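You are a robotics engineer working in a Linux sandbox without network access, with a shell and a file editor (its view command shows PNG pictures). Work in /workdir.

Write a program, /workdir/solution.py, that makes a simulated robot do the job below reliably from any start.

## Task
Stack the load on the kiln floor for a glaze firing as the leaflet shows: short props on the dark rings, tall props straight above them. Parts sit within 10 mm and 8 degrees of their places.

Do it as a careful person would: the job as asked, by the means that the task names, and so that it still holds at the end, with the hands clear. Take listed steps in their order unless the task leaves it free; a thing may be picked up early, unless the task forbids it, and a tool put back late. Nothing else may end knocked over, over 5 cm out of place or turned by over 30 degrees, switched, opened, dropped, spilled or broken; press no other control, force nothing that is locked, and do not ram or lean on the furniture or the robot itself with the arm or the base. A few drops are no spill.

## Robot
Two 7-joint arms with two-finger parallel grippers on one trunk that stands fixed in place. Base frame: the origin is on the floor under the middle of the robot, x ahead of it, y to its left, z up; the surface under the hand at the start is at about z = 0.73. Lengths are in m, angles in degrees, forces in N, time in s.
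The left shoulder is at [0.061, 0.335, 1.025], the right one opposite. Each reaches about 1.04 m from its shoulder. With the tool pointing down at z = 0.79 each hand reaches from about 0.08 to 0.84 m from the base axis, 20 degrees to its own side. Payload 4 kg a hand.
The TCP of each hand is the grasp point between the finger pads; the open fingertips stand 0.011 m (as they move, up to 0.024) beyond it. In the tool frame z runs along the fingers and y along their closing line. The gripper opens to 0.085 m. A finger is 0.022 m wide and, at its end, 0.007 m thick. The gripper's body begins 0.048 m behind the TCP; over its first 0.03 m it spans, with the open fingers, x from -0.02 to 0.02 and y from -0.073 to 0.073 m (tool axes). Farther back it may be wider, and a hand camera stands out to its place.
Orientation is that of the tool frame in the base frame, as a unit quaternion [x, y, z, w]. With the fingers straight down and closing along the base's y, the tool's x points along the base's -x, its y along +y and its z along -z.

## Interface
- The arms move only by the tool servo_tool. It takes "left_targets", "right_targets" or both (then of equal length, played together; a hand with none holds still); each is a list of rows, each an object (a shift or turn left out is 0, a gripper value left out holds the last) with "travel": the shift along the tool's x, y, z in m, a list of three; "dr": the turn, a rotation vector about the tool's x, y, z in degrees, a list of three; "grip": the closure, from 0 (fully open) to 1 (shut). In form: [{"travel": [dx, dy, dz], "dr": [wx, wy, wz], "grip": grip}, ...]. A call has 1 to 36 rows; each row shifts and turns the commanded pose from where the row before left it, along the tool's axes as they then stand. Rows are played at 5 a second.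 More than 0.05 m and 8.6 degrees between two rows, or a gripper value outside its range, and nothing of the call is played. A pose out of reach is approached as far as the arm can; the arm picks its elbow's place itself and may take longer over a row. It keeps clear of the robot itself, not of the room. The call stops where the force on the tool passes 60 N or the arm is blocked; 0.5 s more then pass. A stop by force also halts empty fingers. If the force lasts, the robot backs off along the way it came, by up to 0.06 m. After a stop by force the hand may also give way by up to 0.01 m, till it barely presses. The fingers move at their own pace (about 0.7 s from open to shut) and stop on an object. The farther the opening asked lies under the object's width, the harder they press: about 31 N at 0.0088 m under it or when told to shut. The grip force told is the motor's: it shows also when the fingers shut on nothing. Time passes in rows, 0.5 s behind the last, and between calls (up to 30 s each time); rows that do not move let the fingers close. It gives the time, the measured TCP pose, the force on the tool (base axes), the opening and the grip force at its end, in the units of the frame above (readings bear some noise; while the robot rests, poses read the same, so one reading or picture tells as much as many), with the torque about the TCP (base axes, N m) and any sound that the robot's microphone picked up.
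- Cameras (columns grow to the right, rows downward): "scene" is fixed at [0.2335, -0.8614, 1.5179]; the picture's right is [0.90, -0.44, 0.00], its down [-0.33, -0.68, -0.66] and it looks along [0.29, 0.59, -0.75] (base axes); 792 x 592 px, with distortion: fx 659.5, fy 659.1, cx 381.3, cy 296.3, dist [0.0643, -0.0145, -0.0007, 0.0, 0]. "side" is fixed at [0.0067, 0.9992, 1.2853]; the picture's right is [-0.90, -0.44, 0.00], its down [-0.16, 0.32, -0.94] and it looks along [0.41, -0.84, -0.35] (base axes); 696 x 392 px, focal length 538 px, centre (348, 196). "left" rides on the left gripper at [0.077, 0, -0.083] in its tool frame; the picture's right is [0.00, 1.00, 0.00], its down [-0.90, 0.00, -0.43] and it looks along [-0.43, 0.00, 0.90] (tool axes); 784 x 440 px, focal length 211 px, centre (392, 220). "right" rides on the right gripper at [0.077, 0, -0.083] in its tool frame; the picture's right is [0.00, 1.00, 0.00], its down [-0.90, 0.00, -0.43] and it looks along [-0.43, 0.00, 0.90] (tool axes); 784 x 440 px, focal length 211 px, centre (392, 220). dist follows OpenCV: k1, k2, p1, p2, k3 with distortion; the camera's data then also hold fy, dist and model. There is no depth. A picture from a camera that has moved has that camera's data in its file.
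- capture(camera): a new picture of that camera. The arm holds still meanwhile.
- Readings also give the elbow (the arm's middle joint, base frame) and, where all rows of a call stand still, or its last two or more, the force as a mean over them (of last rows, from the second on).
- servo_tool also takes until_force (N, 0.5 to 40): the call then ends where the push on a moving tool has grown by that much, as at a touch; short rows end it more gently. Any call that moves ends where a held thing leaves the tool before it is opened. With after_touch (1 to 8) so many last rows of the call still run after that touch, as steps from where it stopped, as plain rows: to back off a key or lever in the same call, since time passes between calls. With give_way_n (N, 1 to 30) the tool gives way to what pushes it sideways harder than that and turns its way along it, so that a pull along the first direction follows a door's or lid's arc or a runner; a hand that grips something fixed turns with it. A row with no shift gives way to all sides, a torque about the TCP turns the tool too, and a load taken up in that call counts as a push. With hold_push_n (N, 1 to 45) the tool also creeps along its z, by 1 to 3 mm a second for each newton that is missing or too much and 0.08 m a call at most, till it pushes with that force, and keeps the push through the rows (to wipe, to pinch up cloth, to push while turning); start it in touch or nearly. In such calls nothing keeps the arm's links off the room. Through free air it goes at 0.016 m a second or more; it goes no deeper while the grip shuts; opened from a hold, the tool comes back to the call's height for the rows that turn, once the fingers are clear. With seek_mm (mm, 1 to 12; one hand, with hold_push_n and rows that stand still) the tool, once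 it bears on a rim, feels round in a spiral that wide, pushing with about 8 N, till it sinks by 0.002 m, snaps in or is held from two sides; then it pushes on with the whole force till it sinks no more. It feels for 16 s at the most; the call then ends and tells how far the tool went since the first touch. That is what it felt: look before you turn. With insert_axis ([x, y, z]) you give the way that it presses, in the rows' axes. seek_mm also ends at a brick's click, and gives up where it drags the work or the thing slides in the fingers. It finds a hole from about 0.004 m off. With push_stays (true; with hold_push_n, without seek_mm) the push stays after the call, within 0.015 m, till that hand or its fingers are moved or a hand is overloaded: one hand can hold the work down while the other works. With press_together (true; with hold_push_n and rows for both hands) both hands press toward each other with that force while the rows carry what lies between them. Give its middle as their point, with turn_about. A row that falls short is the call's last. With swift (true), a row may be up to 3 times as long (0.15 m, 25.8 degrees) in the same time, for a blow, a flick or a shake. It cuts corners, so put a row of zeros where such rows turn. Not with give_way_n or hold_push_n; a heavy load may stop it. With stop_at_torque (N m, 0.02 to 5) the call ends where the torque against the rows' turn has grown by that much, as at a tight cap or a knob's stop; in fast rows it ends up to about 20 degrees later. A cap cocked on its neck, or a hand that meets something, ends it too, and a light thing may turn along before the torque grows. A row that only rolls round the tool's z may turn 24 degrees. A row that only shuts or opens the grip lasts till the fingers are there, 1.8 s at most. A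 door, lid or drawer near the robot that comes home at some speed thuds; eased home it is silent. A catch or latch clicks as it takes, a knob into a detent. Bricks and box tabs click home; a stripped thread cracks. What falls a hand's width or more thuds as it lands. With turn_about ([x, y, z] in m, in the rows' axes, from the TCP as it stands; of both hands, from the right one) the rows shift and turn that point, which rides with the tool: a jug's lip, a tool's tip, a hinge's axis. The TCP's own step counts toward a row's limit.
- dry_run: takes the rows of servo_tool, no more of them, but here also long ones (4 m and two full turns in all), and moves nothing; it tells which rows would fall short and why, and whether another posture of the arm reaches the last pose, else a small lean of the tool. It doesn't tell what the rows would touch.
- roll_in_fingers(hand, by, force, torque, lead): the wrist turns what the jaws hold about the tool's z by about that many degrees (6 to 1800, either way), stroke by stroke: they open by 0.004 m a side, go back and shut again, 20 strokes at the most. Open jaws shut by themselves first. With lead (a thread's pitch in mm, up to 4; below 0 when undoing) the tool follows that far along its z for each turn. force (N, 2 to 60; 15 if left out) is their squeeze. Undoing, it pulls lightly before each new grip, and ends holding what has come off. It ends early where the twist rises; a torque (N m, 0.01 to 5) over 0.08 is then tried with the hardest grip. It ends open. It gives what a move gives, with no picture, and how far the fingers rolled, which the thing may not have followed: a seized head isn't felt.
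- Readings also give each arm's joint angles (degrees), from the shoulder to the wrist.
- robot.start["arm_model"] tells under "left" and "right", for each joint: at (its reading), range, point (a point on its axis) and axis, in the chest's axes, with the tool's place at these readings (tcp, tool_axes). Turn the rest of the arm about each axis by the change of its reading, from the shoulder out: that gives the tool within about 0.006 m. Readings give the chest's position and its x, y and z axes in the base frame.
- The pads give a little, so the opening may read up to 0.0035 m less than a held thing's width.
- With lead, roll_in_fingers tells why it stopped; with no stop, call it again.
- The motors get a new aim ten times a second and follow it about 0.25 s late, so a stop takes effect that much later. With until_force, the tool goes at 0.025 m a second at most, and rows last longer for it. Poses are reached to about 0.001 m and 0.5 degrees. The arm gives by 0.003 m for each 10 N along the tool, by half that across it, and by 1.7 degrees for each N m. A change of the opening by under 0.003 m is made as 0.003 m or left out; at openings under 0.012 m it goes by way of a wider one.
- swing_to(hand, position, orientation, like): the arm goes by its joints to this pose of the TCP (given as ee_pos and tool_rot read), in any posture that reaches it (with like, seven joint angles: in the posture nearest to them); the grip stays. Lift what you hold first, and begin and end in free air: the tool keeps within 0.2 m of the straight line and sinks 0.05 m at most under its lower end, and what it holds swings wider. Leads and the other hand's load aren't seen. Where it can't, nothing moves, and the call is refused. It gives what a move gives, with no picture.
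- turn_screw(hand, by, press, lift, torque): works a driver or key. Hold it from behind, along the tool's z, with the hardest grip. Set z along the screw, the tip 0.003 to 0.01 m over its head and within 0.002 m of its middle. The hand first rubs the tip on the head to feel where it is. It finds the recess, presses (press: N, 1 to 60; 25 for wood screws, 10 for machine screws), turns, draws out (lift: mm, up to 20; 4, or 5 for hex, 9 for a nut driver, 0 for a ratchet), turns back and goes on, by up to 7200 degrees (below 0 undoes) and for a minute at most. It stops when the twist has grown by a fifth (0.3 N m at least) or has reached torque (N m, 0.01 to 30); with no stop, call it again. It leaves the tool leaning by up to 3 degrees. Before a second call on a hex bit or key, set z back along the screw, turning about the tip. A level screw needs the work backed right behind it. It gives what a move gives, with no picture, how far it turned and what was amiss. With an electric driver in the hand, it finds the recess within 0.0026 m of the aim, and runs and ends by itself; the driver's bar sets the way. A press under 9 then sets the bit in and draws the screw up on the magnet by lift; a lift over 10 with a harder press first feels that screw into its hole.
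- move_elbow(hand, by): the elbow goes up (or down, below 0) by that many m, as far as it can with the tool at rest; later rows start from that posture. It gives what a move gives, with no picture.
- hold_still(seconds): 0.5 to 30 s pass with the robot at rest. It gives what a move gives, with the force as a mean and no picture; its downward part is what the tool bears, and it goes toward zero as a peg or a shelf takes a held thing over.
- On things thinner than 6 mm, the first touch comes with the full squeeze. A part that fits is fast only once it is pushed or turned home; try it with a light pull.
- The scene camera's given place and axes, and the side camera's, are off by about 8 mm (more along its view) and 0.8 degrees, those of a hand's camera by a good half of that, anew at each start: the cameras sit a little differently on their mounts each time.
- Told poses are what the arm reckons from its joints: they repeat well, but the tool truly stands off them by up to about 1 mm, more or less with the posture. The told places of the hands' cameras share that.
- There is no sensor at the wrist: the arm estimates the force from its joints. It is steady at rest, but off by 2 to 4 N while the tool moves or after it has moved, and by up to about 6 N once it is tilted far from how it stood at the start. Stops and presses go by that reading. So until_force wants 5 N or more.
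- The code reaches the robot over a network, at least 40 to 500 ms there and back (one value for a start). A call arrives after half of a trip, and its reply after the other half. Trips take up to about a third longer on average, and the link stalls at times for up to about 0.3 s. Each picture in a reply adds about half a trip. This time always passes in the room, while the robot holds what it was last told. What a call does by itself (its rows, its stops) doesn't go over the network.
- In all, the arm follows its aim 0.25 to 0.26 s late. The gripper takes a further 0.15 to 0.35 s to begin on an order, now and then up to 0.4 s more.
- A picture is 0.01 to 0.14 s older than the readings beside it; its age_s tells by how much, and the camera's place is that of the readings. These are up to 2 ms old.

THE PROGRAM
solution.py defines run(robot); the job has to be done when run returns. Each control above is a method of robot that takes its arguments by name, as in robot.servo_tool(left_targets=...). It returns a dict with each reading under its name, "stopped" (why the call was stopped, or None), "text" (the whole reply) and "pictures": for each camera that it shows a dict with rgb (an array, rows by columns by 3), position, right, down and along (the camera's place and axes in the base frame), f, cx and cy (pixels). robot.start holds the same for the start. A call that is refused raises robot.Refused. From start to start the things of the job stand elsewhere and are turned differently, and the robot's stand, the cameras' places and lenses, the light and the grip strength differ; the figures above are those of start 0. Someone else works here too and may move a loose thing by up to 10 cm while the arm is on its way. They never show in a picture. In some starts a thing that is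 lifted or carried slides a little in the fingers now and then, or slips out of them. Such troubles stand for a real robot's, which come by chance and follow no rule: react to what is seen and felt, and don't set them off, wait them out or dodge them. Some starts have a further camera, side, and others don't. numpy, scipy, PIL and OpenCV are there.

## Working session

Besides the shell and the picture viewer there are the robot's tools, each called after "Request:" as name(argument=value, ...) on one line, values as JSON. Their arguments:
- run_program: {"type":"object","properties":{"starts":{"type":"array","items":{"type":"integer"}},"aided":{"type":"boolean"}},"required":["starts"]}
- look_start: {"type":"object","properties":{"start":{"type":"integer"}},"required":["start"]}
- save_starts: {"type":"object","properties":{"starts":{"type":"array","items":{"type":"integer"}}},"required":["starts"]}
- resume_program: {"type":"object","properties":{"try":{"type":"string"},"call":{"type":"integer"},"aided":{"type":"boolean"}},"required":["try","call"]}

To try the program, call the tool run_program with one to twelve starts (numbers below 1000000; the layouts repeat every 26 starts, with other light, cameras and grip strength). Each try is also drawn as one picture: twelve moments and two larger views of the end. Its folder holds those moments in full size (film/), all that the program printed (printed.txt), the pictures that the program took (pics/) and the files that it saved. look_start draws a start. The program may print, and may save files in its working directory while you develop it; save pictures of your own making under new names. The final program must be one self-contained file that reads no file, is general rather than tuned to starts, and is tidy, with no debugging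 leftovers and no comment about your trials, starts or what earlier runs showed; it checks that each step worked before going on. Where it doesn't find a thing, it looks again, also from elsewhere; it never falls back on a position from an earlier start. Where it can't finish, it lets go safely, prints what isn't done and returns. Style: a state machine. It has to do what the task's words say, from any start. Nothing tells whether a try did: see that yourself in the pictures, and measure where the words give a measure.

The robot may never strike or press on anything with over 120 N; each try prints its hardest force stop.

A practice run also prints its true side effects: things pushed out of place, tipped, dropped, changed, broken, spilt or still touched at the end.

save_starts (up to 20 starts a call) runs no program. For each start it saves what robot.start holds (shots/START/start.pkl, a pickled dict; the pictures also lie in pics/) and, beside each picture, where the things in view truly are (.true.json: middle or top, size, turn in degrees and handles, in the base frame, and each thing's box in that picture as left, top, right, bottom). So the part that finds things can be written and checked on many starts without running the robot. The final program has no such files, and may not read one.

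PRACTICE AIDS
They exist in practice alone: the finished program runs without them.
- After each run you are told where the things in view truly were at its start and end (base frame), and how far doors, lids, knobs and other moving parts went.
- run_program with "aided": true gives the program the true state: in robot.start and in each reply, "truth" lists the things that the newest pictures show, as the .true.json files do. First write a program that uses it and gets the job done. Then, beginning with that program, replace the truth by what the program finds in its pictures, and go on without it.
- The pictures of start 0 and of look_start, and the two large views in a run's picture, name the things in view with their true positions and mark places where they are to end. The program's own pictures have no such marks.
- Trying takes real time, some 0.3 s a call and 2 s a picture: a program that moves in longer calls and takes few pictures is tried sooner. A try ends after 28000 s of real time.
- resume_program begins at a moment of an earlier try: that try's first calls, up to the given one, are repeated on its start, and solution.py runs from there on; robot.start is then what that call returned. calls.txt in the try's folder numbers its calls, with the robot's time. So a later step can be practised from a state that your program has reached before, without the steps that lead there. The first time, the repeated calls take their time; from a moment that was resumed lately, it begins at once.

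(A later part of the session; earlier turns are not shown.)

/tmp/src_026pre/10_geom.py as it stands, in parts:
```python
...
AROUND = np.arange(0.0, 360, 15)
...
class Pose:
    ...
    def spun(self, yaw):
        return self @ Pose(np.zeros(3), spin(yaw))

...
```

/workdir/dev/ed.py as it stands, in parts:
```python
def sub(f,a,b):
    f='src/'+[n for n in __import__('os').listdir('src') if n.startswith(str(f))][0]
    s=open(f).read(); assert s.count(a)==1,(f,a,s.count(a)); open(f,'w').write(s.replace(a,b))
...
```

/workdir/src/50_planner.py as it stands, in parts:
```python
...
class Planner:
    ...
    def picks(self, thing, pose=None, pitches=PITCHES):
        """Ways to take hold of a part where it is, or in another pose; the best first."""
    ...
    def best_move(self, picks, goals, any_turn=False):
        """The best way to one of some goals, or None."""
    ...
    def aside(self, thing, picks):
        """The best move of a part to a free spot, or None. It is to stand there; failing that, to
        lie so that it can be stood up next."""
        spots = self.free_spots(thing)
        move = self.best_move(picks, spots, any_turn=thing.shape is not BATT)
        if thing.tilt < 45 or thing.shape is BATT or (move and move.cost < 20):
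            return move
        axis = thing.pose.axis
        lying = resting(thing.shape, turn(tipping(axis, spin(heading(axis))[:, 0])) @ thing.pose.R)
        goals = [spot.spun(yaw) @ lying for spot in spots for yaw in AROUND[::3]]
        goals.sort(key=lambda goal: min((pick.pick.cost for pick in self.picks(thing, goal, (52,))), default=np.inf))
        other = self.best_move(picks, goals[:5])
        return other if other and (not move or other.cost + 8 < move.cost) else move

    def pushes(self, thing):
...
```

```bash
cd /workdir && cat src/60_job.py
```

```text
# ---------------------------------------------------------------------------------------------
# The job
# ---------------------------------------------------------------------------------------------

@dataclass(eq=False)
class Slot:
    """A part's place in the load: the leaflet's step, the spot on the kiln floor as seen from its
    handle, the height of its foot, and the part that it is to be centred on, if any."""
    step: int
    shape: Shape
    spot: tuple
    height: float
    on: Shape = None


LOAD = ([Slot(2, SHORT_PROP, spot, 45) for spot in PROP_SPOTS]
        + [Slot(3, CONE_PACK, FRONT_SPOT, 45), Slot(3, DISH, LEFT_SPOT, 45), Slot(3, DISH, RIGHT_SPOT, 45)]
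        + [Slot(4, BATT, (0, 0), 87)]
        + [Slot(5, TALL_PROP, spot, 96) for spot in PROP_SPOTS]
        + [Slot(6, EGG_CUP, FRONT_SPOT, 96), Slot(6, TUMBLER, LEFT_SPOT, 96), Slot(6, TUMBLER, RIGHT_SPOT, 96)]
        + [Slot(7, BATT, (0, 0), 158)]
        + [Slot(8, CUP, FRONT_SPOT, 167), Slot(8, DISC, RIGHT_SPOT, 167), Slot(8, JAR, LEFT_SPOT, 167)]
        + [Slot(9, VASE, RIGHT_SPOT, 177, DISC), Slot(9, LID, LEFT_SPOT, 202, JAR)])

TOUCH = 8.0
PLAIN_COST = 14.0
DETOUR_COST = 8.0


class State(Enum):
    MAKE_ROOM = auto()
    FIND_KILN = auto()
    SURVEY = auto()
    INSPECT = auto()
    CHOOSE = auto()
    APPROACH = auto()
    GRASP = auto()
    LIFT = auto()
    CARRY = auto()
    SET_DOWN = auto()
    CHECK = auto()
    SLIDE_FREE = auto()
    RECOVER = auto()
    FINISH = auto()
    DONE = auto()


class Stuck(Exception):
    """The job can't go on."""


class Job:
    """The state machine. Each state is the method of its name, which returns the next state."""

    def __init__(self, robot):
        self.robot = robot
        self.arms = [Arm(robot, "left"), Arm(robot, "right")]
        self.arm = self.scene = self.planner = self.move = self.push = self.slot = None
        self.holding = False
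        self.views, self.confirmed = [], set()
        self.doubts, self.searched, self.lost = [], [], []
        self.tries, self.load_checked = Counter(), False

    def run(self):
        state = State.MAKE_ROOM
        while state is not State.DONE:
            try:
                state = getattr(self, state.name.lower())()
            except Stuck as why:
                print("Can't go on: %s" % why)
                state = State.FINISH
            except (Halted, ValueError, self.robot.Refused) as why:
                print("Halted in %s: %s" % (state.name, why))
                state = State.RECOVER if state is not State.FINISH else State.DONE
        undone = [slot for slot in LOAD if not (self.scene and self.part_in(slot, 0.008))]
        print("Not done: " + ", ".join("step %d %s" % (slot.step, slot.shape.name) for slot in undone)
              if undone else "The load is stacked.")

    def count(self, what, most):
        """Counts a try at something and returns how many went before."""
        self.tries[what, self.slot] += 1
        if self.tries[what, self.slot] > most:
            raise Stuck("too many tries at " + what)
        return self.tries[what, self.slot] - 1

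    # The load

    def goal(self, slot):
        goal = self.scene.floor.pose @ Pose(np.array([*slot.spot, slot.height]) * MM)
        for thing in self.scene.parts:
            if thing.shape is slot.on and length((thing.pose.p - goal.p) * FLAT) < 0.01:
                goal = goal.shifted((thing.pose.p - goal.p) * FLAT)
        return goal

    def part_in(self, slot, tolerance):
        """The part that sits in a slot, or None. A tolerance of 1 mm also stands for 0.8 degrees."""
        goal, degrees = self.goal(slot), 0.8 * tolerance / MM
        for thing in self.scene.parts:
            turned = wrap(heading(thing.pose.R[:, 0]) - heading(goal.R[:, 0]), slot.shape.period) if slot.shape.period else 0
            if thing.shape is slot.shape and length(thing.pose.p - goal.p) < tolerance and max(thing.tilt, abs(turned)) < degrees:
                return thing
        return None

    def seated(self, slot):
        """The part in a slot, unless it is still worth setting right."""
        fussy = slot is self.slot and self.tries["moves", slot] < 3
        return self.part_in(slot, 0.004 if fussy else 0.007)

    def on_kiln(self, thing):
        floor, hull = self.scene.floor, thing.pose.outer(thing.shape.hull)
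        return thing.top > floor.top and floor.distance(hull * FLAT + floor.middle * UP).min() < -0.002

    def covered(self, thing):
        """Whether a part is out of sight under a batt that lies level on its props."""
        batts = [self.part_in(slot, 0.02) for slot in LOAD if slot.shape is BATT]
        return self.on_kiln(thing) and any(batt and batt.tilt < 2 and batt.middle[2] > thing.top for batt in batts)

    def uppermost(self, thing):
        """The part that has to go first to free this one, which may be itself."""
        higher = [other for other in self.scene.over(thing) if other.middle[2] > thing.middle[2] + 0.003]
        return self.uppermost(max(higher, key=lambda other: other.top)) if higher else thing

    def missing(self):
        return list((Counter(slot.shape for slot in LOAD) - Counter(thing.shape for thing in self.scene.parts)).elements())

    # Moving and looking

    def park(self, arm, ahead=0.37):
        """Takes an empty hand up and out to its own side."""
        rest = Pose([ahead, 0.53 * arm.side, 1.1], tool_axes(150 * arm.side))
        if not self.planner:
            arm.rise(rest.p[2] - arm.aim.p[2])
        self.travel(arm, rest)
        if arm.cramped() or length(arm.aim.p - rest.p) > 0.05:
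            arm.rise(rest.p[2] - arm.aim.p[2])
            arm.swing(rest)

    def use(self, arm):
        """Makes this the working arm, with the other one out of its way."""
        if self.arm and (self.arm is not arm or arm.cramped()):
            self.park(self.arm)
        self.arm = arm
        if self.planner:
            self.planner.working = arm

    def travel(self, arm, goal):
        """Moves an empty hand, as far as the arm gets."""
        with contextlib.suppress(FellShort):
            if self.planner:
                arm.follow(self.planner.route(arm, arm.aim, goal, hand(FULL_GAP)), FULL_GAP)
            else:
                arm.go(goal, FULL_GAP)

    def look(self):
        return View(self.arm, self.robot.capture(camera=self.arm.name)["pictures"][self.arm.name])

    def tour(self, poses):
        """Views from these poses."""
        views = []
        for pose in poses:
            self.travel(self.arm, pose)
            views.append(self.look())
        return views

    def look_round(self, point):
        """Views of a point from three sides."""
        def viewpoints(arm):
            found = [self.planner.viewpoint(arm, point, bearing, 0.11) for bearing in (100, 180, 260)]
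            return sum(min(cost, 30) for cost, _ in found), arm, [pose for cost, pose in found if cost < 30]
        _, arm, poses = min(map(viewpoints, self.arms), key=lambda choice: choice[0])
        self.use(arm)
        return self.tour(sorted(poses, key=lambda pose: pose.twist_to(arm.aim)))

    def recheck(self, view, focus, without=()):
        """Fits the parts near the one in focus to a new view. Those that aren't there give doubts."""
        for thing in sorted(self.scene.parts, key=lambda other: other is not focus):
            apart = length((thing.middle - focus.middle) * FLAT)
            if thing in without or apart > 0.15 or self.covered(thing) or view.slant(thing.middle) > 50:
                continue
            sighting = fit(thing, [view], self.scene.things(thing), SLIDING)
            if thing is focus and (sighting.quality > SEEN or sighting.edges > 0.5):
                thing.pose = sighting.thing.pose
            elif thing is focus or (sighting.shown > 0.6 and thing not in self.confirmed
                                    and (sighting.quality < 0.3 or length(sighting.thing.middle - thing.middle) > 0.006)):
                self.doubts.append(thing.middle)

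    def review(self, thing, views):
        """Fits a part to several close views, also if it has been nudged. Forgets it if they don't bear it out."""
        others = self.scene.things(thing)
        sighting = max((fit(thing, views, others, loose) for loose in (FREE, SLIDING)), key=lambda other: other.edges)
        if sighting.shown < 1.2:
            if sighting.quality < 0.35:
                self.look_elsewhere(thing, views)
            self.confirmed.add(thing)
            return
        if sighting.quality < 0.6:
            turns = spin(np.arange(-12.0, 13, 3) if thing.shape.period or thing.tilt > 10 else [0.0]) @ thing.pose.R
            nudged = best_fit(thing.shape, grid(thing.pose.p, (0.024, 0.024), 0.002), turns, views, others)
            if nudged.quality > sighting.quality + 0.1 and nudged.shown > 1.2 and self.scene.possible(nudged.thing, thing):
                sighting = nudged
        if sighting.quality < (0.35 if self.on_kiln(thing) else CLEARLY_SEEN):
            self.scene.parts.remove(thing)
            return
        thing.pose = sighting.thing.pose
        self.scene.settle(thing, views)
        self.confirm(thing, views)

    def look_elsewhere(self, thing, views):
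        """Searches for a part whose last known place is hidden. It is left there unless it turns up
        or another part has taken its room."""
        self.scene.parts.remove(thing)
        found = self.scene.find([thing.shape], views, grid(thing.middle, (0.11, 0.11), 0.003), CLEARLY_SEEN)
        if not found and all(overlap(thing, other) < 0.003 for other in self.scene.parts):
            self.scene.parts.append(thing)

    def search(self, point, views, least):
        """Searches close views round a point for the parts that are missing."""
        if self.missing():
            for sighting in self.scene.find(self.missing(), views, grid(point, (0.15, 0.15), 0.003), least):
                self.confirm(sighting.thing, views)

    def confirm(self, thing, views):
        """Notes a part as looked at from close by. Where it would look much the same the other way round,
        takes the way that explains more edges."""
        self.confirmed.add(thing)
        if thing.shape.period == 360 and not any(thing is self.seated(slot) for slot in LOAD):
            other, loose = thing.pose.spun(180.0), SLIDING
        elif thing.tilt > 45 and not (thing.shape.reversible or thing.shape.period):
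            other, loose = thing.reversed(), FREE
        else:
            return
        best = max((fit(Thing(thing.shape, pose), views, self.scene.things(thing), loose) for pose in (thing.pose, other)),
                   key=lambda sighting: (sighting.quality - 0.5) * sighting.points)
        thing.pose = best.thing.pose
        self.scene.settle(thing, views)

    def grips(self):
        """Whether the fingers stand as far apart as the part is wide."""
        return -0.005 < self.arm.gap - self.move.width < 0.004

    # The states

    def make_room(self):
        for arm in self.arms:
            self.park(arm)
        self.arm = None
        return State.FIND_KILN

    def find_kiln(self):
        """Finds the kiln floor from above, then calibrates both cameras on its edges and rings."""
        attempt = self.count("finding the kiln floor", 6)
        self.use(self.arms[attempt % 2])
        aside = (0.03, 0.15, -0.05)[attempt // 2] * self.arm.side
        view, = self.tour([Pose([0.46, aside, 1.06], tool_axes(180 * self.arm.side, (0, -22, 0)))])
        places = grid(np.array([0.5, 0, 0.739]), (0.2, 0.3), 0.007)
        pale = cv2.blur(colour_match(view.hsv, FLOOR.colour), (61, 61))
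        places = places[sample(pale, view.project(places + UP * FLOOR.height)[0]) > 0.8 - 0.15 * attempt]
        if not len(places):
            return State.FIND_KILN
        sighting = best_fit(FLOOR, places, spin(np.arange(0.0, 360, 5)), [view], [], motions((15, 15, 15), (0, 0, 10)))
        if sighting.edges < 0.65:
            return State.FIND_KILN
        self.views, floors = [view], {}
        for arm in sorted(self.arms, key=lambda other: other is not self.arm):
            self.use(arm)
            self.views += self.tour(calibration_poses(arm, sighting.thing.pose.p + UP * FLOOR.height))
            floors[arm] = Thing(FLOOR, sighting.thing.pose)
            if calibrate(floors[arm], [view for view in self.views if view.arm is arm]) > 0.2 + 0.04 * attempt:
                arm.mount = np.zeros(6)
                return State.FIND_KILN
        both = Pose.join([floor.pose for floor in floors.values()])
        self.scene = Scene(Thing(FLOOR, Pose(both.p.mean(0), spin(heading(both.R[..., 0].sum(0))))))
        for arm, floor in floors.items():
            arm.align([view for view in self.views if view.arm is arm], self.scene.floor.pose.p - floor.pose.p)
        for view in self.views:
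            view.mount()
        return State.SURVEY

    def survey(self):
        """Looks over the whole table for the parts that are missing, from new places each time."""
        attempt = self.count("finding " + ", ".join(sorted({shape.name for shape in self.missing()})), 3)
        scene, views, self.views = self.scene, self.views, []
        shift, yaw = ((0, 0, 0), (-0.04, 0.07, 0), (0.03, -0.06, 0.03))[attempt], (180, 130, 220)[attempt]
        for arm in sorted(self.arms, key=lambda other: other is not self.arm):
            self.use(arm)
            stops = [(0.11, 0.12), (0.11, 0.28), (0.11, 0.44), (-0.06, 0.44), (-0.06, 0.28), (-0.06, 0.12)]
            eyes = scene.floor.pose.p + (np.c_[stops, np.full(6, 0.26)] + shift) * [1, arm.side, 1]
            axes = tool_axes(yaw * arm.side)
            poses = [Pose(eye - axes @ CAMERA_IN_TOOL, axes) for eye in eyes]
            for index, pose in enumerate(poses):
                while scene.room(poses[index], hand(FULL_GAP), scene.things()) < TRAVEL_ROOM:
                    poses[index] = poses[index].raised(0.02)
            views += self.tour(poses)
        if not scene.board and not scene.find_fixtures(views):
            return State.SURVEY
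        self.planner = self.planner or Planner(scene, self.arms)
        places = grid(scene.board.pose.p + [0.04, 0, 0], (0.26, 0.62), 0.003)
        for sighting in scene.find(self.missing(), views, places, SEEN):
            thing = sighting.thing
            if sighting.quality < 0.6 or thing.tilt > 1 or thing.shape.period == 360:
                self.doubts.append(thing.middle)
        self.lost, self.searched, self.tries["hunches", self.slot] = self.missing() if attempt else [], [], 0
        return State.INSPECT

    def inspect(self):
        """Takes a close look where there is a doubt, and searches round about for what is missing."""
        if not self.doubts:
            wanted = Counter(self.missing()) - Counter(self.lost)
            hunch = self.scene.hunch(wanted, self.searched) if self.tries["hunches", self.slot] < 3 else None
            if hunch is None:
                return State.SURVEY if wanted else State.CHOOSE
            self.tries["hunches", self.slot] += 1
            self.doubts.append(hunch)
        self.count("seeing where the parts are", 30)
        point = min(self.doubts, key=lambda doubt: length(doubt - self.arm.aim.p))
        self.doubts = [doubt for doubt in self.doubts if length(doubt - point) > 0.075]
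        views = self.look_round(point)
        self.searched.append(point)
        self.search(point, views, CLEARLY_SEEN)
        for thing in sorted(self.scene.parts, key=lambda other: other.middle[2]):
            if length((thing.middle - point) * FLAT) < 0.11 and not self.covered(thing):
                self.review(thing, views)
        self.search(point, views, SEEN)
        return State.INSPECT

    def choose(self):
        """Finds the first slot of the load that isn't filled and plans a move toward filling it."""
        slot = next((slot for slot in LOAD if not self.seated(slot)), None)
        if (not slot or slot.shape is BATT) and not self.load_checked:
            self.load_checked = True
            self.doubts.append(self.scene.floor.pose.p + UP * ((slot or LOAD[-1]).height * MM - 0.02))
            return State.INSPECT
        if not slot:
            return State.FINISH
        if slot is not self.slot:
            self.slot, self.confirmed, self.planner.failures = slot, set(), []
        self.count("plans for the " + slot.shape.name, 25)
        move = self.plan(slot)
        if not move:
            return State.SURVEY
        self.use(move.arm)
        if isinstance(move, Push):
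            self.move, self.push = None, move
            return State.SLIDE_FREE
        self.move = move
        pick, place = move.tool(move.pick.part), move.tool(move.place.part)
        over = pick.raised(0.08)
        there = Pose.join([self.planner.route(self.arm, self.arm.aim, over, hand(FULL_GAP)), pick])
        onward = self.planner.route(self.arm, pick, place, self.load_spheres(), [move.thing])
        for path, end in ((there, pick), (Pose.join([there, onward]), place)):
            if not self.arm.reaches(path):
                self.planner.failures.append((self.arm, end))
                return State.CHOOSE
        return State.APPROACH

    def plan(self, slot):
        """The move of a part into a slot; or one that first clears the way, or stands the part up
        elsewhere; or else a push. Strays on the kiln are moved before all else. None if the part is
        yet to be found."""
        scene, planner, goal = self.scene, self.planner, self.goal(slot)
        staying = [self.seated(other) for other in LOAD if other.height <= slot.height]
        loose = [thing for thing in scene.parts if thing not in staying]
        strays = list(filter(self.on_kiln, loose))
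        parts = sorted((thing for thing in strays or loose if thing.shape is slot.shape),
                       key=lambda thing: (thing.tilt > 45, length(thing.middle - goal.p)))
        in_the_way = strays if slot.shape is BATT else scene.over(Thing(slot.shape, goal))
        options, picks = [], functools.cache(planner.picks)
        for thing in parts:
            fallen = thing.shape is BATT and strays and (thing.tilt > 2 or thing is not self.part_in(slot, 0.02))
            if set(in_the_way) <= {thing} and self.uppermost(thing) is thing and not fallen:
                move = planner.best_move(picks(thing), [goal])
                if move and move.cost < PLAIN_COST:
                    return move
                options.append((move, 0))
        hiding = [thing for thing in loose if thing.shape is BATT and thing.tilt > 2]
        next_up = dict.fromkeys(map(self.uppermost, in_the_way or strays or parts or hiding))
        for thing in next_up:
            move = planner.aside(thing, picks(thing))
            options.append((move, DETOUR_COST))
            for other in scene.parts if not move or move.cost > PLAIN_COST or not strays else ():
                if (other is not thing and other.shape is not BATT and self.uppermost(other) is other
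                        and length(other.middle - thing.middle) < 0.075):
                    options.append((planner.aside(other, picks(other)), (2 + (other in staying)) * DETOUR_COST))
        if not options:
            return None
        options = [(move.cost + extra * (1 + self.tries["moves", slot]), move) for move, extra in options if move]
        options = options or [(push.cost, push) for thing in next_up if not self.on_kiln(thing) for push in planner.pushes(thing)]
        if not options:
            raise Stuck("no way to get the %s into its place" % slot.shape.name)
        return min(options, key=lambda option: option[0])[1]

    def load_spheres(self):
        return loaded_hand(self.move.width, self.move.thing.shape, self.move.held)

    def approach(self):
        """Comes down over the part in two stages, looking each time whether all is still where it was."""
        arm, move, thing = self.arm, self.move, self.move.thing
        within, planned = thing.pose.inverse() @ move.pick.part, thing.middle
        pick = move.tool(move.pick.part)
        way = way_out(thing.shape, move.pick.part, pick)
        tips = pick.outer(hand_parts(move.pick.opening)[0][:, :3])[:, 2].min()
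        close, high = np.clip(thing.top + 0.012 - tips, 0.02, 0.06), self.scene.board.top + 0.09 - tips
        for stage, height in enumerate([high, close] if high > close + 0.025 else [max(high, close)]):
            over = move.tool(move.pick.part).shifted(way * close + UP * (height - close))
            if stage == 0:
                arm.follow(self.planner.route(arm, arm.aim, over, hand(move.pick.opening), [thing]), move.pick.opening)
            else:
                arm.go(over)
            self.recheck(self.look(), thing)
            if self.doubts:
                if thing in self.confirmed:
                    self.planner.failures.append((arm, pick))
                return State.INSPECT
            move.pick.part = thing.pose @ within
            if length(thing.middle - planned) > 0.006:
                return State.CHOOSE
        return State.GRASP

    def grasp(self):
        """Goes down round the part, looks that it is between the fingers, and closes them."""
        arm, move, thing = self.arm, self.move, self.move.thing
        self.count("moves", 12)
        pick = move.tool(move.pick.part)
        way = way_out(thing.shape, move.pick.part, pick)
        arm.follow(Pose.join([pick.shifted(way * dot(arm.aim.p - pick.p, way)), pick]), until_force=TOUCH)
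        sighting = fit(thing, [self.look()], self.scene.things(thing), SLIDING)
        if (sighting.quality < 0.3 and sighting.edges < 0.45) or length(sighting.thing.middle - thing.middle) > 0.006:
            raise Halted("the %s isn't between the fingers" % thing.shape.name)
        arm.grip(0)
        if not self.grips():
            raise Halted("the fingers didn't close on the %s" % thing.shape.name)
        off = (sighting.thing.middle - Thing(thing.shape, arm.pose @ move.held).middle) @ arm.pose.R
        move.held = move.held.shifted(off * [1, 0, 1])
        self.holding, self.load_checked, self.searched, self.scene.hunches = True, False, [], []
        if thing.shape is BATT and self.missing():
            self.doubts.append(thing.middle)
        return State.LIFT

    def lift(self):
        """Lifts the part a little and looks that it stays put in the fingers. If it doesn't, it is
        set back, to be taken afresh."""
        arm, move, held = self.arm, self.move, self.move.held
        arm.rise(0.015)
        self.measure_hold()
        if length(move.held.p - held.p) > 0.003 and self.tries["sliding", self.slot] < 2:
            self.count("sliding", 2)
            move.place = Stance(0.0, move.pick.part.raised(SET_DOWN_GAP), move.pick.opening)
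            return State.SET_DOWN
        return State.CARRY

    def carry(self):
        arm, move = self.arm, self.move
        path = self.planner.route(arm, arm.aim, move.tool(move.place.part).raised(0.02), self.load_spheres(), [move.thing])
        arm.follow(path)
        return State.SET_DOWN

    def measure_hold(self):
        """Looks whether the part has slid down or turned in the fingers. Returns the view."""
        if not self.grips():
            raise Halted("the %s has slipped out" % self.move.thing.shape.name)
        arm, move, view = self.arm, self.move, self.look()
        expected = Thing(move.thing.shape, arm.pose @ move.held)
        level = spin(heading(arm.pose.R[:, 1]) - 90)
        sighting = fit(expected, [view], [], motions((0, 0.5, 4), (0, 0, 0), level), (8, 5, 3, 2, 1.5))
        changed = length(sighting.thing.middle - expected.middle) > 0.0012
        if sighting.quality < 0.5:
            turns = turn(np.outer([0, -12, 12, -25, 25, -40, 40], level[:, 1])) @ expected.pose.R
            slips = np.array([level @ [x, 0, z] for x in np.arange(-0.012, 0.013, 0.002) for z in np.arange(-0.024, 0.005, 0.002)])
            poses = Pose(expected.middle - turns @ expected.shape.middle, turns)
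            i, j = np.unravel_index(np.argmax(evidence(expected.shape, poses, slips, [view])), (len(turns), len(slips)))
            turned = max((fit(start, [view], [], motions((3, 0.5, 3), (0, 8, 0), level))
                          for start in (sighting.thing, Thing(expected.shape, poses[i].shifted(slips[j])))),
                         key=lambda other: other.quality)
            if turned.quality > max(sighting.quality + 0.15, 0.45):
                sighting, changed = turned, True
        if changed and sighting.quality > 0.35:
            move.held = arm.pose.inverse() @ sighting.thing.pose
        move.thing.pose = arm.pose @ move.held
        return view

    def set_down(self):
        """Lowers the part till it all but stands, without pressing on the load, and lets go."""
        arm, move, thing = self.arm, self.move, self.move.thing
        view = self.measure_hold()
        for under in self.scene.parts:
            if under.shape is self.slot.on and length(move.place.part.p - self.goal(self.slot).p) < 0.005:
                sighting = fit(under, [view], self.scene.things(under), SLIDING, (3, 2, 1.5))
                if sighting.quality > 0.5 and sighting.shown > 0.3:
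                    move.place.part = move.place.part.shifted(sighting.thing.pose.p - under.pose.p)
                    under.pose = sighting.thing.pose
        place = move.tool(move.place.part)
        if place.twist_to(arm.aim) > 6:
            self.count("setting down the " + thing.shape.name, 5)
            stance = self.planner.placing(move, move.place.part.raised(-SET_DOWN_GAP))
            if stance.cost > 2 * PLAIN_COST:
                raise Halted("the %s has turned in the fingers" % thing.shape.name)
            move.place = stance
            return State.CARRY
        try:
            arm.follow(Pose.join([place.raised(arm.aim.p[2] - place.p[2]), place]), until_force=TOUCH)
        except Halted:
            if not self.grips() or length(arm.pose.p - place.p) > 0.004:
                raise
        arm.grip(move.place.opening)
        self.holding = False
        thing.pose = move.place.part.raised(-SET_DOWN_GAP)
        if thing.shape.reversible and thing.tilt > 120:
            thing.pose = thing.reversed()
        return State.CHECK

    def check(self):
        """Draws the hand up and looks where the part has come to stand."""
        self.arm.rise(0.07)
        self.confirmed.clear()
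        self.recheck(self.look(), self.move.thing)
        return State.INSPECT

    def slide_free(self):
        """Pushes a part gently out of a tight spot, then looks where it has got to."""
        arm, start = self.arm, self.push.start
        self.count("sliding a part free", 5)
        arm.follow(self.planner.route(arm, arm.aim, start.raised(PUSH_RISE), hand(FULL_GAP)), 0)
        arm.follow(Pose.join([start, start.shifted(self.push.shift)]), until_force=TOUCH)
        self.doubts.append(arm.pose.p)
        arm.rise(PUSH_RISE)
        return State.INSPECT

    def recover(self):
        """After a halt: finds another way for a part that is still held, or draws back and looks."""
        self.count("getting past a halt", 10)
        arm, move, scene = self.arm, self.move, self.scene
        if not self.planner:
            return State.MAKE_ROOM
        self.doubts.append(arm.pose.p * FLAT + UP * (scene.ground(arm.pose.p[None], [move.thing] if move else [])[0] + 0.02))
        if self.holding and self.grips():
            self.planner.failures.append((arm, move.tool(move.place.part)))
            arm.rise(0.02)
            self.measure_hold()
            other = self.planner.aside(move.thing, [move])
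            move.place = other.place if other else Stance(0.0, move.pick.part.raised(SET_DOWN_GAP), move.pick.opening)
            return State.CARRY
        if self.holding:
            self.holding = False
            scene.parts.remove(move.thing)
        else:
            self.planner.failures.append((arm, arm.pose))
        if move and arm.gap < move.pick.opening - 0.003:
            arm.grip(move.pick.opening)
        arm.rise(0.08)
        return State.INSPECT

    def finish(self):
        """Sets down whatever is still held and takes the hands clear."""
        arm, move = self.arm, self.move
        if self.holding:
            with contextlib.suppress(Halted):
                back = move.tool(move.pick.part).raised(0.015)
                arm.follow(self.planner.route(arm, arm.aim, back, self.load_spheres(), [move.thing]))
            with contextlib.suppress(Halted):
                arm.go(arm.aim.raised(-self.scene.fall(move.thing.shape, arm.aim @ move.held, [move.thing])), until_force=TOUCH)
            arm.grip(move.pick.opening)
            move.thing.pose = arm.pose @ move.held
            arm.rise(0.08)
        for arm in sorted(self.arms, key=lambda other: other is not self.arm):
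            self.park(arm, 0.2)
        return State.DONE


def run(robot):
    Job(robot).run()
```

```bash
cd /workdir && sed -n 1,186p src/50_planner.py; cat dev/dbg.py
```

```text
# ---------------------------------------------------------------------------------------------
# Planning
# ---------------------------------------------------------------------------------------------

SET_DOWN_GAP = 0.0015
TRAVEL_ROOM = 0.022
PUSH_LENGTH, PUSH_RISE = 0.06, 0.15
PITCHES = (0, 15, 28, 38, 45, 52, 60, 75, 90, 120, 135)


def hand(gap):
    return np.vstack(hand_parts(gap))


def loaded_hand(width, shape, held):
    """The spheres of a hand with a part in it."""
    points = held.outer(np.vstack([shape.hull, shape.edges[::2, 0]]))
    return np.vstack([hand(width), np.c_[points, np.full(len(points), 0.003)]])


def level_spin(pose):
    """The spin of a part about its own axis that makes its y level."""
    return heading(pose.R[2]) if angle(pose.axis, UP) > 3 else 0.0


def holds(shape, tilt, pitches):
    """Ways to pinch a tilted or upright part: the pinched point with the tool's axes, in the part's
    frame, the depth of the fingertips beyond it, and the width. A pitch is the angle between the
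    fingers and the part's axis. A lying part may also be taken by its two ends."""
    pinch = shape.pinch
    point = UP * pinch.height * MM if tilt < 115 else shape.middle
    for pitch in sorted({sign * pitch for pitch in pitches for sign in (1, -1)}):
        if abs(abs(pitch) - tilt) <= (30 if tilt < 10 else 62):
            for direction, width in zip(pinch.directions or (0,), pinch.widths):
                yield Pose(point, spin(direction - 90.0) @ turn([0, pitch, 0]) @ HAND_DOWN), pinch.depth * MM, width * MM
    if abs(tilt - 90) < 30 and 90 in pitches and shape is not BATT:
        for sign, direction in itertools.product((1, -1), pinch.directions or (0,)):
            yield Pose(shape.middle, spin(direction) @ [[0, 0, 1], [sign, 0, 0], [0, sign, 0]]), 0.007, shape.height


def way_out(shape, part, tool):
    """The direction, as near to upward as may be, in which open fingers slide off a part."""
    closing = tool.R[..., 1]
    return part.axis if shape is BATT else unit(UP - closing * closing[..., 2:])


def calibration_poses(arm, point):
    """Tool poses that look at a point from four sides, each leant as little as the arm's reach allows."""
    outward = unit((point - arm.shoulder) * FLAT)
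    for bearing, lean, distance in ((50, 0, 0.21), (130, 28, 0.26), (230, -28, 0.26), (290, 0, 0.29)):
        leans = outward * lean * arm.side + np.outer([0, 8, -8, 16, -16, 24, 32], np.cross(outward, UP))
        axes = tool_axes(heading(outward) + bearing * arm.side, leans)
        tools = Pose(point - axes @ (distance * np.array([-0.12, 0, 0.993]) + CAMERA_IN_TOOL), axes)
        yield tools[np.argmax(np.minimum(arm.ease(tools), 8))]


@dataclass
class Stance:
    """The hand round a part, with the part's pose and the opening that the fingers have there."""
    cost: float
    part: Pose = None
    opening: float = 0.0


@dataclass
class Move:
    """A way to take a part from one stance to another; held is its pose in the tool's frame."""
    arm: Arm
    thing: Thing
    held: Pose
    width: float
    pick: Stance
    place: Stance = None

    @property
    def cost(self):
        return self.pick.cost + self.place.cost

    def tool(self, part):
        return part @ self.held.inverse()


@dataclass
class Push:
    """A way to slide a part along with shut fingers: the tool's first pose behind it, and its shift."""
    cost: float
    arm: Arm
    start: Pose
    shift: np.ndarray


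class Planner:
    """Chooses grasps, viewpoints and routes that the arms reach and that keep clear of things."""

    def __init__(self, scene, arms):
        self.scene, self.arms, self.working, self.failures = scene, arms, None, []

    def strain(self, arm, tools):
        """A cost for poses near the limits of the arm's reach, far on the other side, or like one that
        has failed, and for a change of arm."""
        ease = np.minimum(arm.ease(tools), arm.ease(tools.raised(0.08)))
        cost = np.where(ease > 0, 4 * np.exp(-np.abs(ease) / 10) + 6 * np.exp(-np.abs(ease) / 3), np.inf)
        cost += 8 * np.maximum(-arm.side * tools.p[..., 1] - 0.1, 0) + 0.6 * (arm is not self.working)
        for failed_arm, pose in self.failures:
            if failed_arm is arm:
                cost += 8 * (length(tools.p - pose.p) < 0.04) * np.exp(-(tools.twist_to(pose) / 35) ** 2)
        return cost

    def stance(self, arm, thing, parts, held, width):
        """The best of these poses of a part, which all fill the same space, for a hand that comes from above."""
        tools = parts @ held.inverse()
        lean, roll = angle(tools.axis, -UP), angle(tools.R[..., 1], UP) - 90
        cost = self.strain(arm, tools) + lean / 30 + (lean / 50) ** 2 + (roll / 10) ** 2
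        usable = np.isfinite(cost) & (lean < 66)
        best = Stance(np.inf)
        if usable.any():
            parts, tools, cost = parts[usable], tools[usable], cost[usable]
            way = tools.shifted(np.multiply.outer([0, 0.02, 0.045], way_out(thing.shape, parts, tools)))
            shut = hand(width)[hand(width)[:, 2] > fingertip(width) - 0.005]
            for opening in np.minimum(width + np.array([0.024, 0.016, 0.01]), FULL_GAP):
                own = self.scene.room(way[:, :1], hand(opening), [Thing(thing.shape, parts[0])]).min()
                other = self.scene.room(way, np.vstack([hand(opening), shut]), self.scene.things(thing)).min(0)
                risk = 15 * np.exp(-own / 0.003) + 30 * np.exp(-other / 0.0035)
                total = np.where(np.minimum(own, other) > 0.001, cost + risk, np.inf)
                if total.min() < best.cost:
                    best = Stance(total.min(), parts[np.argmin(total)], opening)
        return best

    def picks(self, thing, pose=None, pitches=PITCHES):
        """Ways to take hold of a part where it is, or in another pose; the best first."""
        shape, found = thing.shape, []
        there = Thing(shape, pose or thing.pose)
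        for end, arm in itertools.product([there.pose, there.reversed()][:1 + (shape.reversible and there.tilt > 45)], self.arms):
            parts = end.spun([0.0] if shape.period else AROUND + level_spin(end))
            for tool, depth, width in holds(shape, angle(end.axis, UP), pitches):
                for share in (1.0, 0.6, 0.3, 0.0):
                    held = tool.shifted(tool.axis * (share * depth - fingertip(width))).inverse()
                    pick = self.stance(arm, thing, parts, held, width)
                    pick.cost += 4 * (1 - share) + 5 * (share * depth < 0.002) + 2 * (width < shape.pinch.widths[0] * MM)
                    if np.isfinite(pick.cost):
                        found.append(Move(arm, thing, held, width, pick))
                    if pick.cost < 4:
                        break
        return sorted(found, key=lambda move: move.pick.cost)

    def placing(self, move, goal, any_turn=False):
        """The best stance for setting a held part down at a goal."""
        period = move.thing.shape.period
        spins = np.arange(0.0, 360, period) if period and not any_turn else AROUND + level_spin(goal)
        return self.stance(move.arm, move.thing, goal.raised(SET_DOWN_GAP).spun(spins), move.held, move.width)

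    def best_move(self, picks, goals, any_turn=False):
        """The best way to one of some goals, or None."""
        best = None
        for pick, goal in itertools.product(picks, goals):
            if best and pick.pick.cost + 1 > best.cost:
                break
            move = Move(pick.arm, pick.thing, pick.held, pick.width, pick.pick, self.placing(pick, goal, any_turn))
            if move.cost < (best.cost if best else np.inf):
                best = move
        return best

    def free_spots(self, thing):
        """A few roomy, level places to set a part down; for a batt, on battens."""
        scene, shape = self.scene, thing.shape
        rests = [other.pose.raised(BATTENS.height) for other in scene.fixed if other.shape is BATTENS]
        if shape is BATT:
            return [rest for rest in rests if set(scene.over(Thing(BATT, rest.raised(-BATTENS.height)))) <= {thing}]
        places = grid(scene.board.pose.p, (0.14, 0.6), 0.015)
        places[:, 2] = scene.ground(places, [thing])
        rims = places[:, None] + (shape.radius + 0.005) * spin(AROUND[::2])[..., 0]
        level = (np.abs(scene.ground(rims, [thing]) - places[:, 2:]) < 0.001).all(1)
        known = (scene.board.distance(places) < 0.001) | (length(places - thing.middle) < 0.05)
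        places = places[level & known & (places[:, 2] < scene.board.top + 0.001)]
        others = scene.things(thing, scene.table, scene.board) + [Thing(BATT, rest) for rest in rests]
        room = np.min([other.distance(places + UP * 0.015) for other in others], 0)
        worth = np.minimum(room - shape.radius, 0.06) - 0.08 * length(places - scene.floor.pose.p)
        worth[room < shape.radius + 0.012] = -np.inf
        spots = []
        while len(spots) < 4 and np.isfinite(worth.max(initial=-np.inf)):
            spots.append(Pose(places[np.argmax(worth)]))
            worth[length(places - spots[-1].p) < 0.08] = -np.inf
        return spots



import pickle, time, traceback
LOG = []; SHOTS = []; J = None; TRUTH = []
NAME = {'short kiln prop': SHORT_PROP, 'tall kiln prop': TALL_PROP, 'vented kiln batt': BATT, 'salt dish': DISH, 'small tumbler': TUMBLER, 'cone pack': CONE_PACK, 'egg cup': EGG_CUP, 'little jar': JAR}
def log(*a): LOG.append(' '.join(str(x) for x in a))
def mm(v): return str(np.round(np.array(v) * 1e3, 1).tolist()).replace(' ', '')
def terr(t):
    c = [q for q in TRUTH if NAME.get(q['name']) is t.shape]
    if not c: return ''
    q = min(c, key=lambda q: length(t.middle - q['centre']))
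    s = ' err' + mm(t.middle - q['centre']) + ' tilt %.0f/%s' % (t.tilt, q['tilt'])
    if t.shape.period: s += ' dyaw %.1f' % wrap(heading(t.pose.R[:, 0]) - q['yaw'], t.shape.period)
    return s
class Spy:
    def __init__(s, r): s.r = r; s.start = r.start; s.Refused = r.Refused; s.n = 0; s.t = 0; s.pics = 0
    def __getattr__(s, name):
        def call(**k):
            s.n += 1
            out = getattr(s.r, name)(**k); s.t = out.get('t', s.t)
            if name == 'capture':
                s.pics += 1; TRUTH[:] = out.get('truth') or []
                a = J.arm; sc = J.scene
                SHOTS.append(dict(n=s.n, cam=a.name, state=J.now, tool=(a.pose.p, a.pose.R), gap=a.gap, mount=a.mount.copy(), offset=a.offset.copy(), truth=list(TRUTH),
                                  pic={k: v for k, v in out['pictures'][a.name].items() if k != 'rgb'},
                                  things=[(t.shape.name, t.pose.p, t.pose.R) for t in sc.things()] if sc else [], clutter=np.float16(sc.clutter) if sc else None,
                                  focus=sc.things().index(J.move.thing) if J.move and J.move.thing in sc.things() else None,
                                  held=(J.move.held.p, J.move.held.R) if J.move else None))
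                log('    pic', len(SHOTS) - 1, 'call', s.n)
            elif name == 'dry_run':
                if 'fall short' in out['text']: log('    dry:', out['text'][:200].replace('\n', ' '))
            elif out.get('stopped') or 'out of reach' in out['text'] or 'sound' in out['text'].lower() or 'heard' in out['text'].lower():
                log('    call', s.n, name, 'stopped:', out.get('stopped'), '|', [l for l in out['text'].split('\n') if not l.startswith(('left_', 'right_', 'chest', 't:'))])
            return out
        return call
_fit = fit; DEPTH = [0]
def fit(thing, views, others, *a, **k):
    s = _fit(thing, views, others, *a, **k)
    caller = __import__('sys')._getframe(1).f_code.co_name
    if caller == '<genexpr>' and __import__('sys')._getframe(2).f_code.co_name == 'review' and a[0] is FREE: caller = 'review'
    if caller in ('recheck', 'review', 'grasp', 'measure_hold') or (caller == '<genexpr>' and __import__('sys')._getframe(2).f_code.co_name == 'confirm') or caller == 'set_down':
        if caller != 'recheck' or thing is J.move.thing or (s.shown > .6 and s.quality < .45):
            log('      fit', caller, thing.shape.name, 'q %.2f/%.2f shown %.1f' % (s.edges, s.colour, s.shown), 'moved', mm(s.thing.middle - thing.middle), '%.1f' % s.thing.pose.twist_to(thing.pose), terr(s.thing))
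    return s
def wrapstate(name):
    f = getattr(Job, name)
    def g(self):
        self.now = name; t0 = time.process_time(); log('%s t=%.0f call %d' % (name.upper(), self.robot.t, self.robot.n))
        try: r = f(self)
        except (Halted, Stuck) as e: log('  !!', type(e).__name__, e); raise
        except Exception: log('  !!', traceback.format_exc()); raise
        m = self.move
        if r is State.SLIDE_FREE: log('  plan push', self.push.arm.name, mm(self.push.start.p), mm(self.push.shift), self.push.start.axis.round(2), '%.1f' % self.push.cost)
        if name == 'choose' and r in (State.APPROACH, State.CHOOSE):
            a, b = m.tool(m.pick.part), m.tool(m.place.part)
            log('  plan', m.thing.shape.name, mm(m.thing.middle), 'tilt %.0f' % m.thing.tilt, m.arm.name, 'VIA' * int(length(m.place.part.p - self.goal(self.slot).p) > .005), mm(m.place.part.p), 'cost %.1f+%.1f lean %.0f/%.0f open %.0f/%.0f ease %.0f/%.0f' % (m.pick.cost, m.place.cost, angle(a.axis, -UP), angle(b.axis, -UP), (m.pick.opening - m.width) * 1e3, (m.place.opening - m.width) * 1e3, m.arm.ease(a), m.arm.ease(b)))
        if name in ('grasp', 'carry'): log('  gap %.1f of %.1f' % (self.arm.gap * 1e3, m.width * 1e3), 'q', self.arm.joints.round().tolist())
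        if name == 'find_kiln' and self.scene: log('  floor', mm(self.scene.floor.pose.p), heading(self.scene.floor.pose.R[:, 0]).round(1), [(a.mount * [1e3, 1e3, 1e3, 1, 1, 1]).round(1).tolist() for a in self.arms], mm(self.arms[0].offset))
        if name in ('survey', 'inspect') and self.missing(): log('  missing', [s.name for s in self.missing()])
        if time.process_time() - t0 > 4: log('  cpu %.0f' % (time.process_time() - t0))
        return r
    setattr(Job, name, g)
for st in State:
    if st is not State.DONE: wrapstate(st.name.lower())
_grip = Arm.grip
def grip(self, gap):
    a = self.pose; _grip(self, gap); b = self.pose
    if J.move:
        m = J.move; want = m.tool(m.pick.part if gap == 0 else m.place.part)
        log('  grip %.0f off plan' % (gap * 1e3), mm((a.p - want.p) @ want.R), '%.1f' % a.twist_to(want), 'then', mm((b.p - a.p) @ a.R), '%.1f' % a.twist_to(b))
Arm.grip = grip
_mh = Job.measure_hold
def measure_hold(self):
    m = self.move; e = Thing(m.thing.shape, self.arm.pose @ m.held); h = m.held
    v = _mh(self)
    log('  hold expected' + terr(e), '| change', mm(m.thing.middle - e.middle), '%.0f' % h.twist_to(m.held), '| now' + terr(m.thing))
    return v
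Job.measure_hold = measure_hold
DROPS = {}; NDROPS = 3
_follow = Arm.follow
def follow(self, path, gap=None, **o):
    if J.now == 'carry' and DROPS:
        J.carries = getattr(J, 'carries', 0) + 1
        if J.carries in DROPS:
            _follow(self, path[:max(1, int(len(path) * DROPS[J.carries]))]); self.grip(self.gap + .012); self.grip(0); log('  TEST DROP', J.move.thing.shape.name, mm(self.pose.p)); print('test drop', J.move.thing.shape.name)
            raise Halted('test drop')
    try: _follow(self, path, gap, **o)
    except Halted:
        g = Pose.join([path])[-1]; log('  short by', mm(self.pose.p - g.p), '%.1f' % self.pose.twist_to(g), self.joints.round().tolist(), [l for l in self.reading['text'].split('\n') if not l.startswith(('left_', 'right_', 'chest', 't:'))], 'force', self.reading[self.name + '_contact_force']); raise
Arm.follow = follow
_cal = calibrate
def calibrate(*a):
    r = _cal(*a); log('  calibrate %.2f' % r); return r
def run(robot):
    global J
    t0 = time.time(); J = Job(Spy(robot))
    rng = np.random.default_rng(int(robot.start['pictures']['left']['rgb'][::9, ::9].sum()) if NDROPS else 0)
    for k in rng.choice(np.arange(1, 21), min(NDROPS, 2), replace=False): DROPS[int(k)] = rng.uniform(.15, 1)
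    for k in rng.choice(np.arange(1, 23), max(NDROPS - 2, 0), replace=False): DROPS.setdefault(int(k), rng.uniform(.15, 1))
    try: J.run()
    except Exception: log(traceback.format_exc()); print(traceback.format_exc()[-600:])
    finally:
        if J.scene:
            for s in LOAD:
                t = J.part_in(s, .02)
                if t: log('END', s.shape.name, mm(J.scene.floor.pose.R.T @ (t.pose.p - J.goal(s).p)), '%.1f' % t.tilt)
        print('t %.0f calls %d pics %d real %.0f cpu %.0f mem %d' % (J.robot.t, J.robot.n, J.robot.pics, time.time() - t0, time.process_time(), __import__('resource').getrusage(0).ru_maxrss // 1024))
        open('log.txt', 'w').write('\n'.join(LOG) + '\n'); pickle.dump(SHOTS, open('shots.pkl', 'wb'))
```

```bash
cd /workdir && cp -r src /tmp/src_029pre && python3 - <<'E'
exec(open('dev/ed.py').read())
sub(50,'''        goals = [spot.spun(yaw) @ lying for spot in spots for yaw in AROUND[::3]]
        goals.sort(key=lambda goal: min((pick.pick.cost for pick in self.picks(thing, goal, (52,))), default=np.inf))
        other = self.best_move(picks, goals[:5])
''','''        goals = [spot.spun(yaw) @ lying for spot in spots for yaw in AROUND[::3]]
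        now, *later = (min((pick.pick.cost for pick in self.picks(thing, pose, (52,))), default=np.inf)
                       for pose in [thing.pose] + goals)
        other = self.best_move(picks, [goals[i] for i in np.argsort(later)[:5] if later[i] < now - 2 or not move])
''')
E
./build.sh && cat dev/t21.py && cat src/10_geom.py | head -40
```

```text
1849 solution.py
exec(open('dev/h.py').read())
R=Run('027_start69');i=[k for k,s in enumerate(R.S) if s['state']=='approach'][4];J=job(R,i);P=J.planner
c=[t for t in J.scene.parts if t.shape is CONE_PACK][0];print(c.middle,c.pose.R.round(2));pk=P.picks(c);spots=P.free_spots(c)
for m in pk[:40]:
    pitch=angle(m.held.inverse().axis,-UP)
    if 25<pitch<65: print(m.arm.name,round(pitch),m.width,round(m.pick.cost,1),[round(P.placing(m,s,True).cost,1) for s in spots])
"""Stacks a kiln load for a glaze firing, as the leaflet shows.

The hand cameras are calibrated on the kiln floor, and every part is found by fitting its outline
to pictures from several sides. A state machine then takes the leaflet's steps in their order.
Lengths are in metres and angles in degrees, but for the tables of sizes, which are in millimetres.
"""
import contextlib
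import functools
import itertools
from collections import Counter
from dataclasses import dataclass
from enum import Enum, auto

import cv2
import numpy as np
from scipy.spatial import cKDTree
from scipy.spatial.transform import Rotation

MM = 1e-3
UP = np.array([0.0, 0.0, 1.0])
FLAT = np.array([1.0, 1.0, 0.0])
HAND_DOWN = np.diag([-1.0, 1.0, -1.0])
CAMERA_IN_TOOL = np.array([0.0769, 0.0, -0.083])
FULL_GAP = 0.085
AROUND = np.arange(0.0, 360, 15)


# ---------------------------------------------------------------------------------------------
# Geometry
# ---------------------------------------------------------------------------------------------

def dot(a, b):
    return np.einsum("...i,...i->...", a, b)


def length(v):
    return np.sqrt(dot(v, v))


def unit(v):
```

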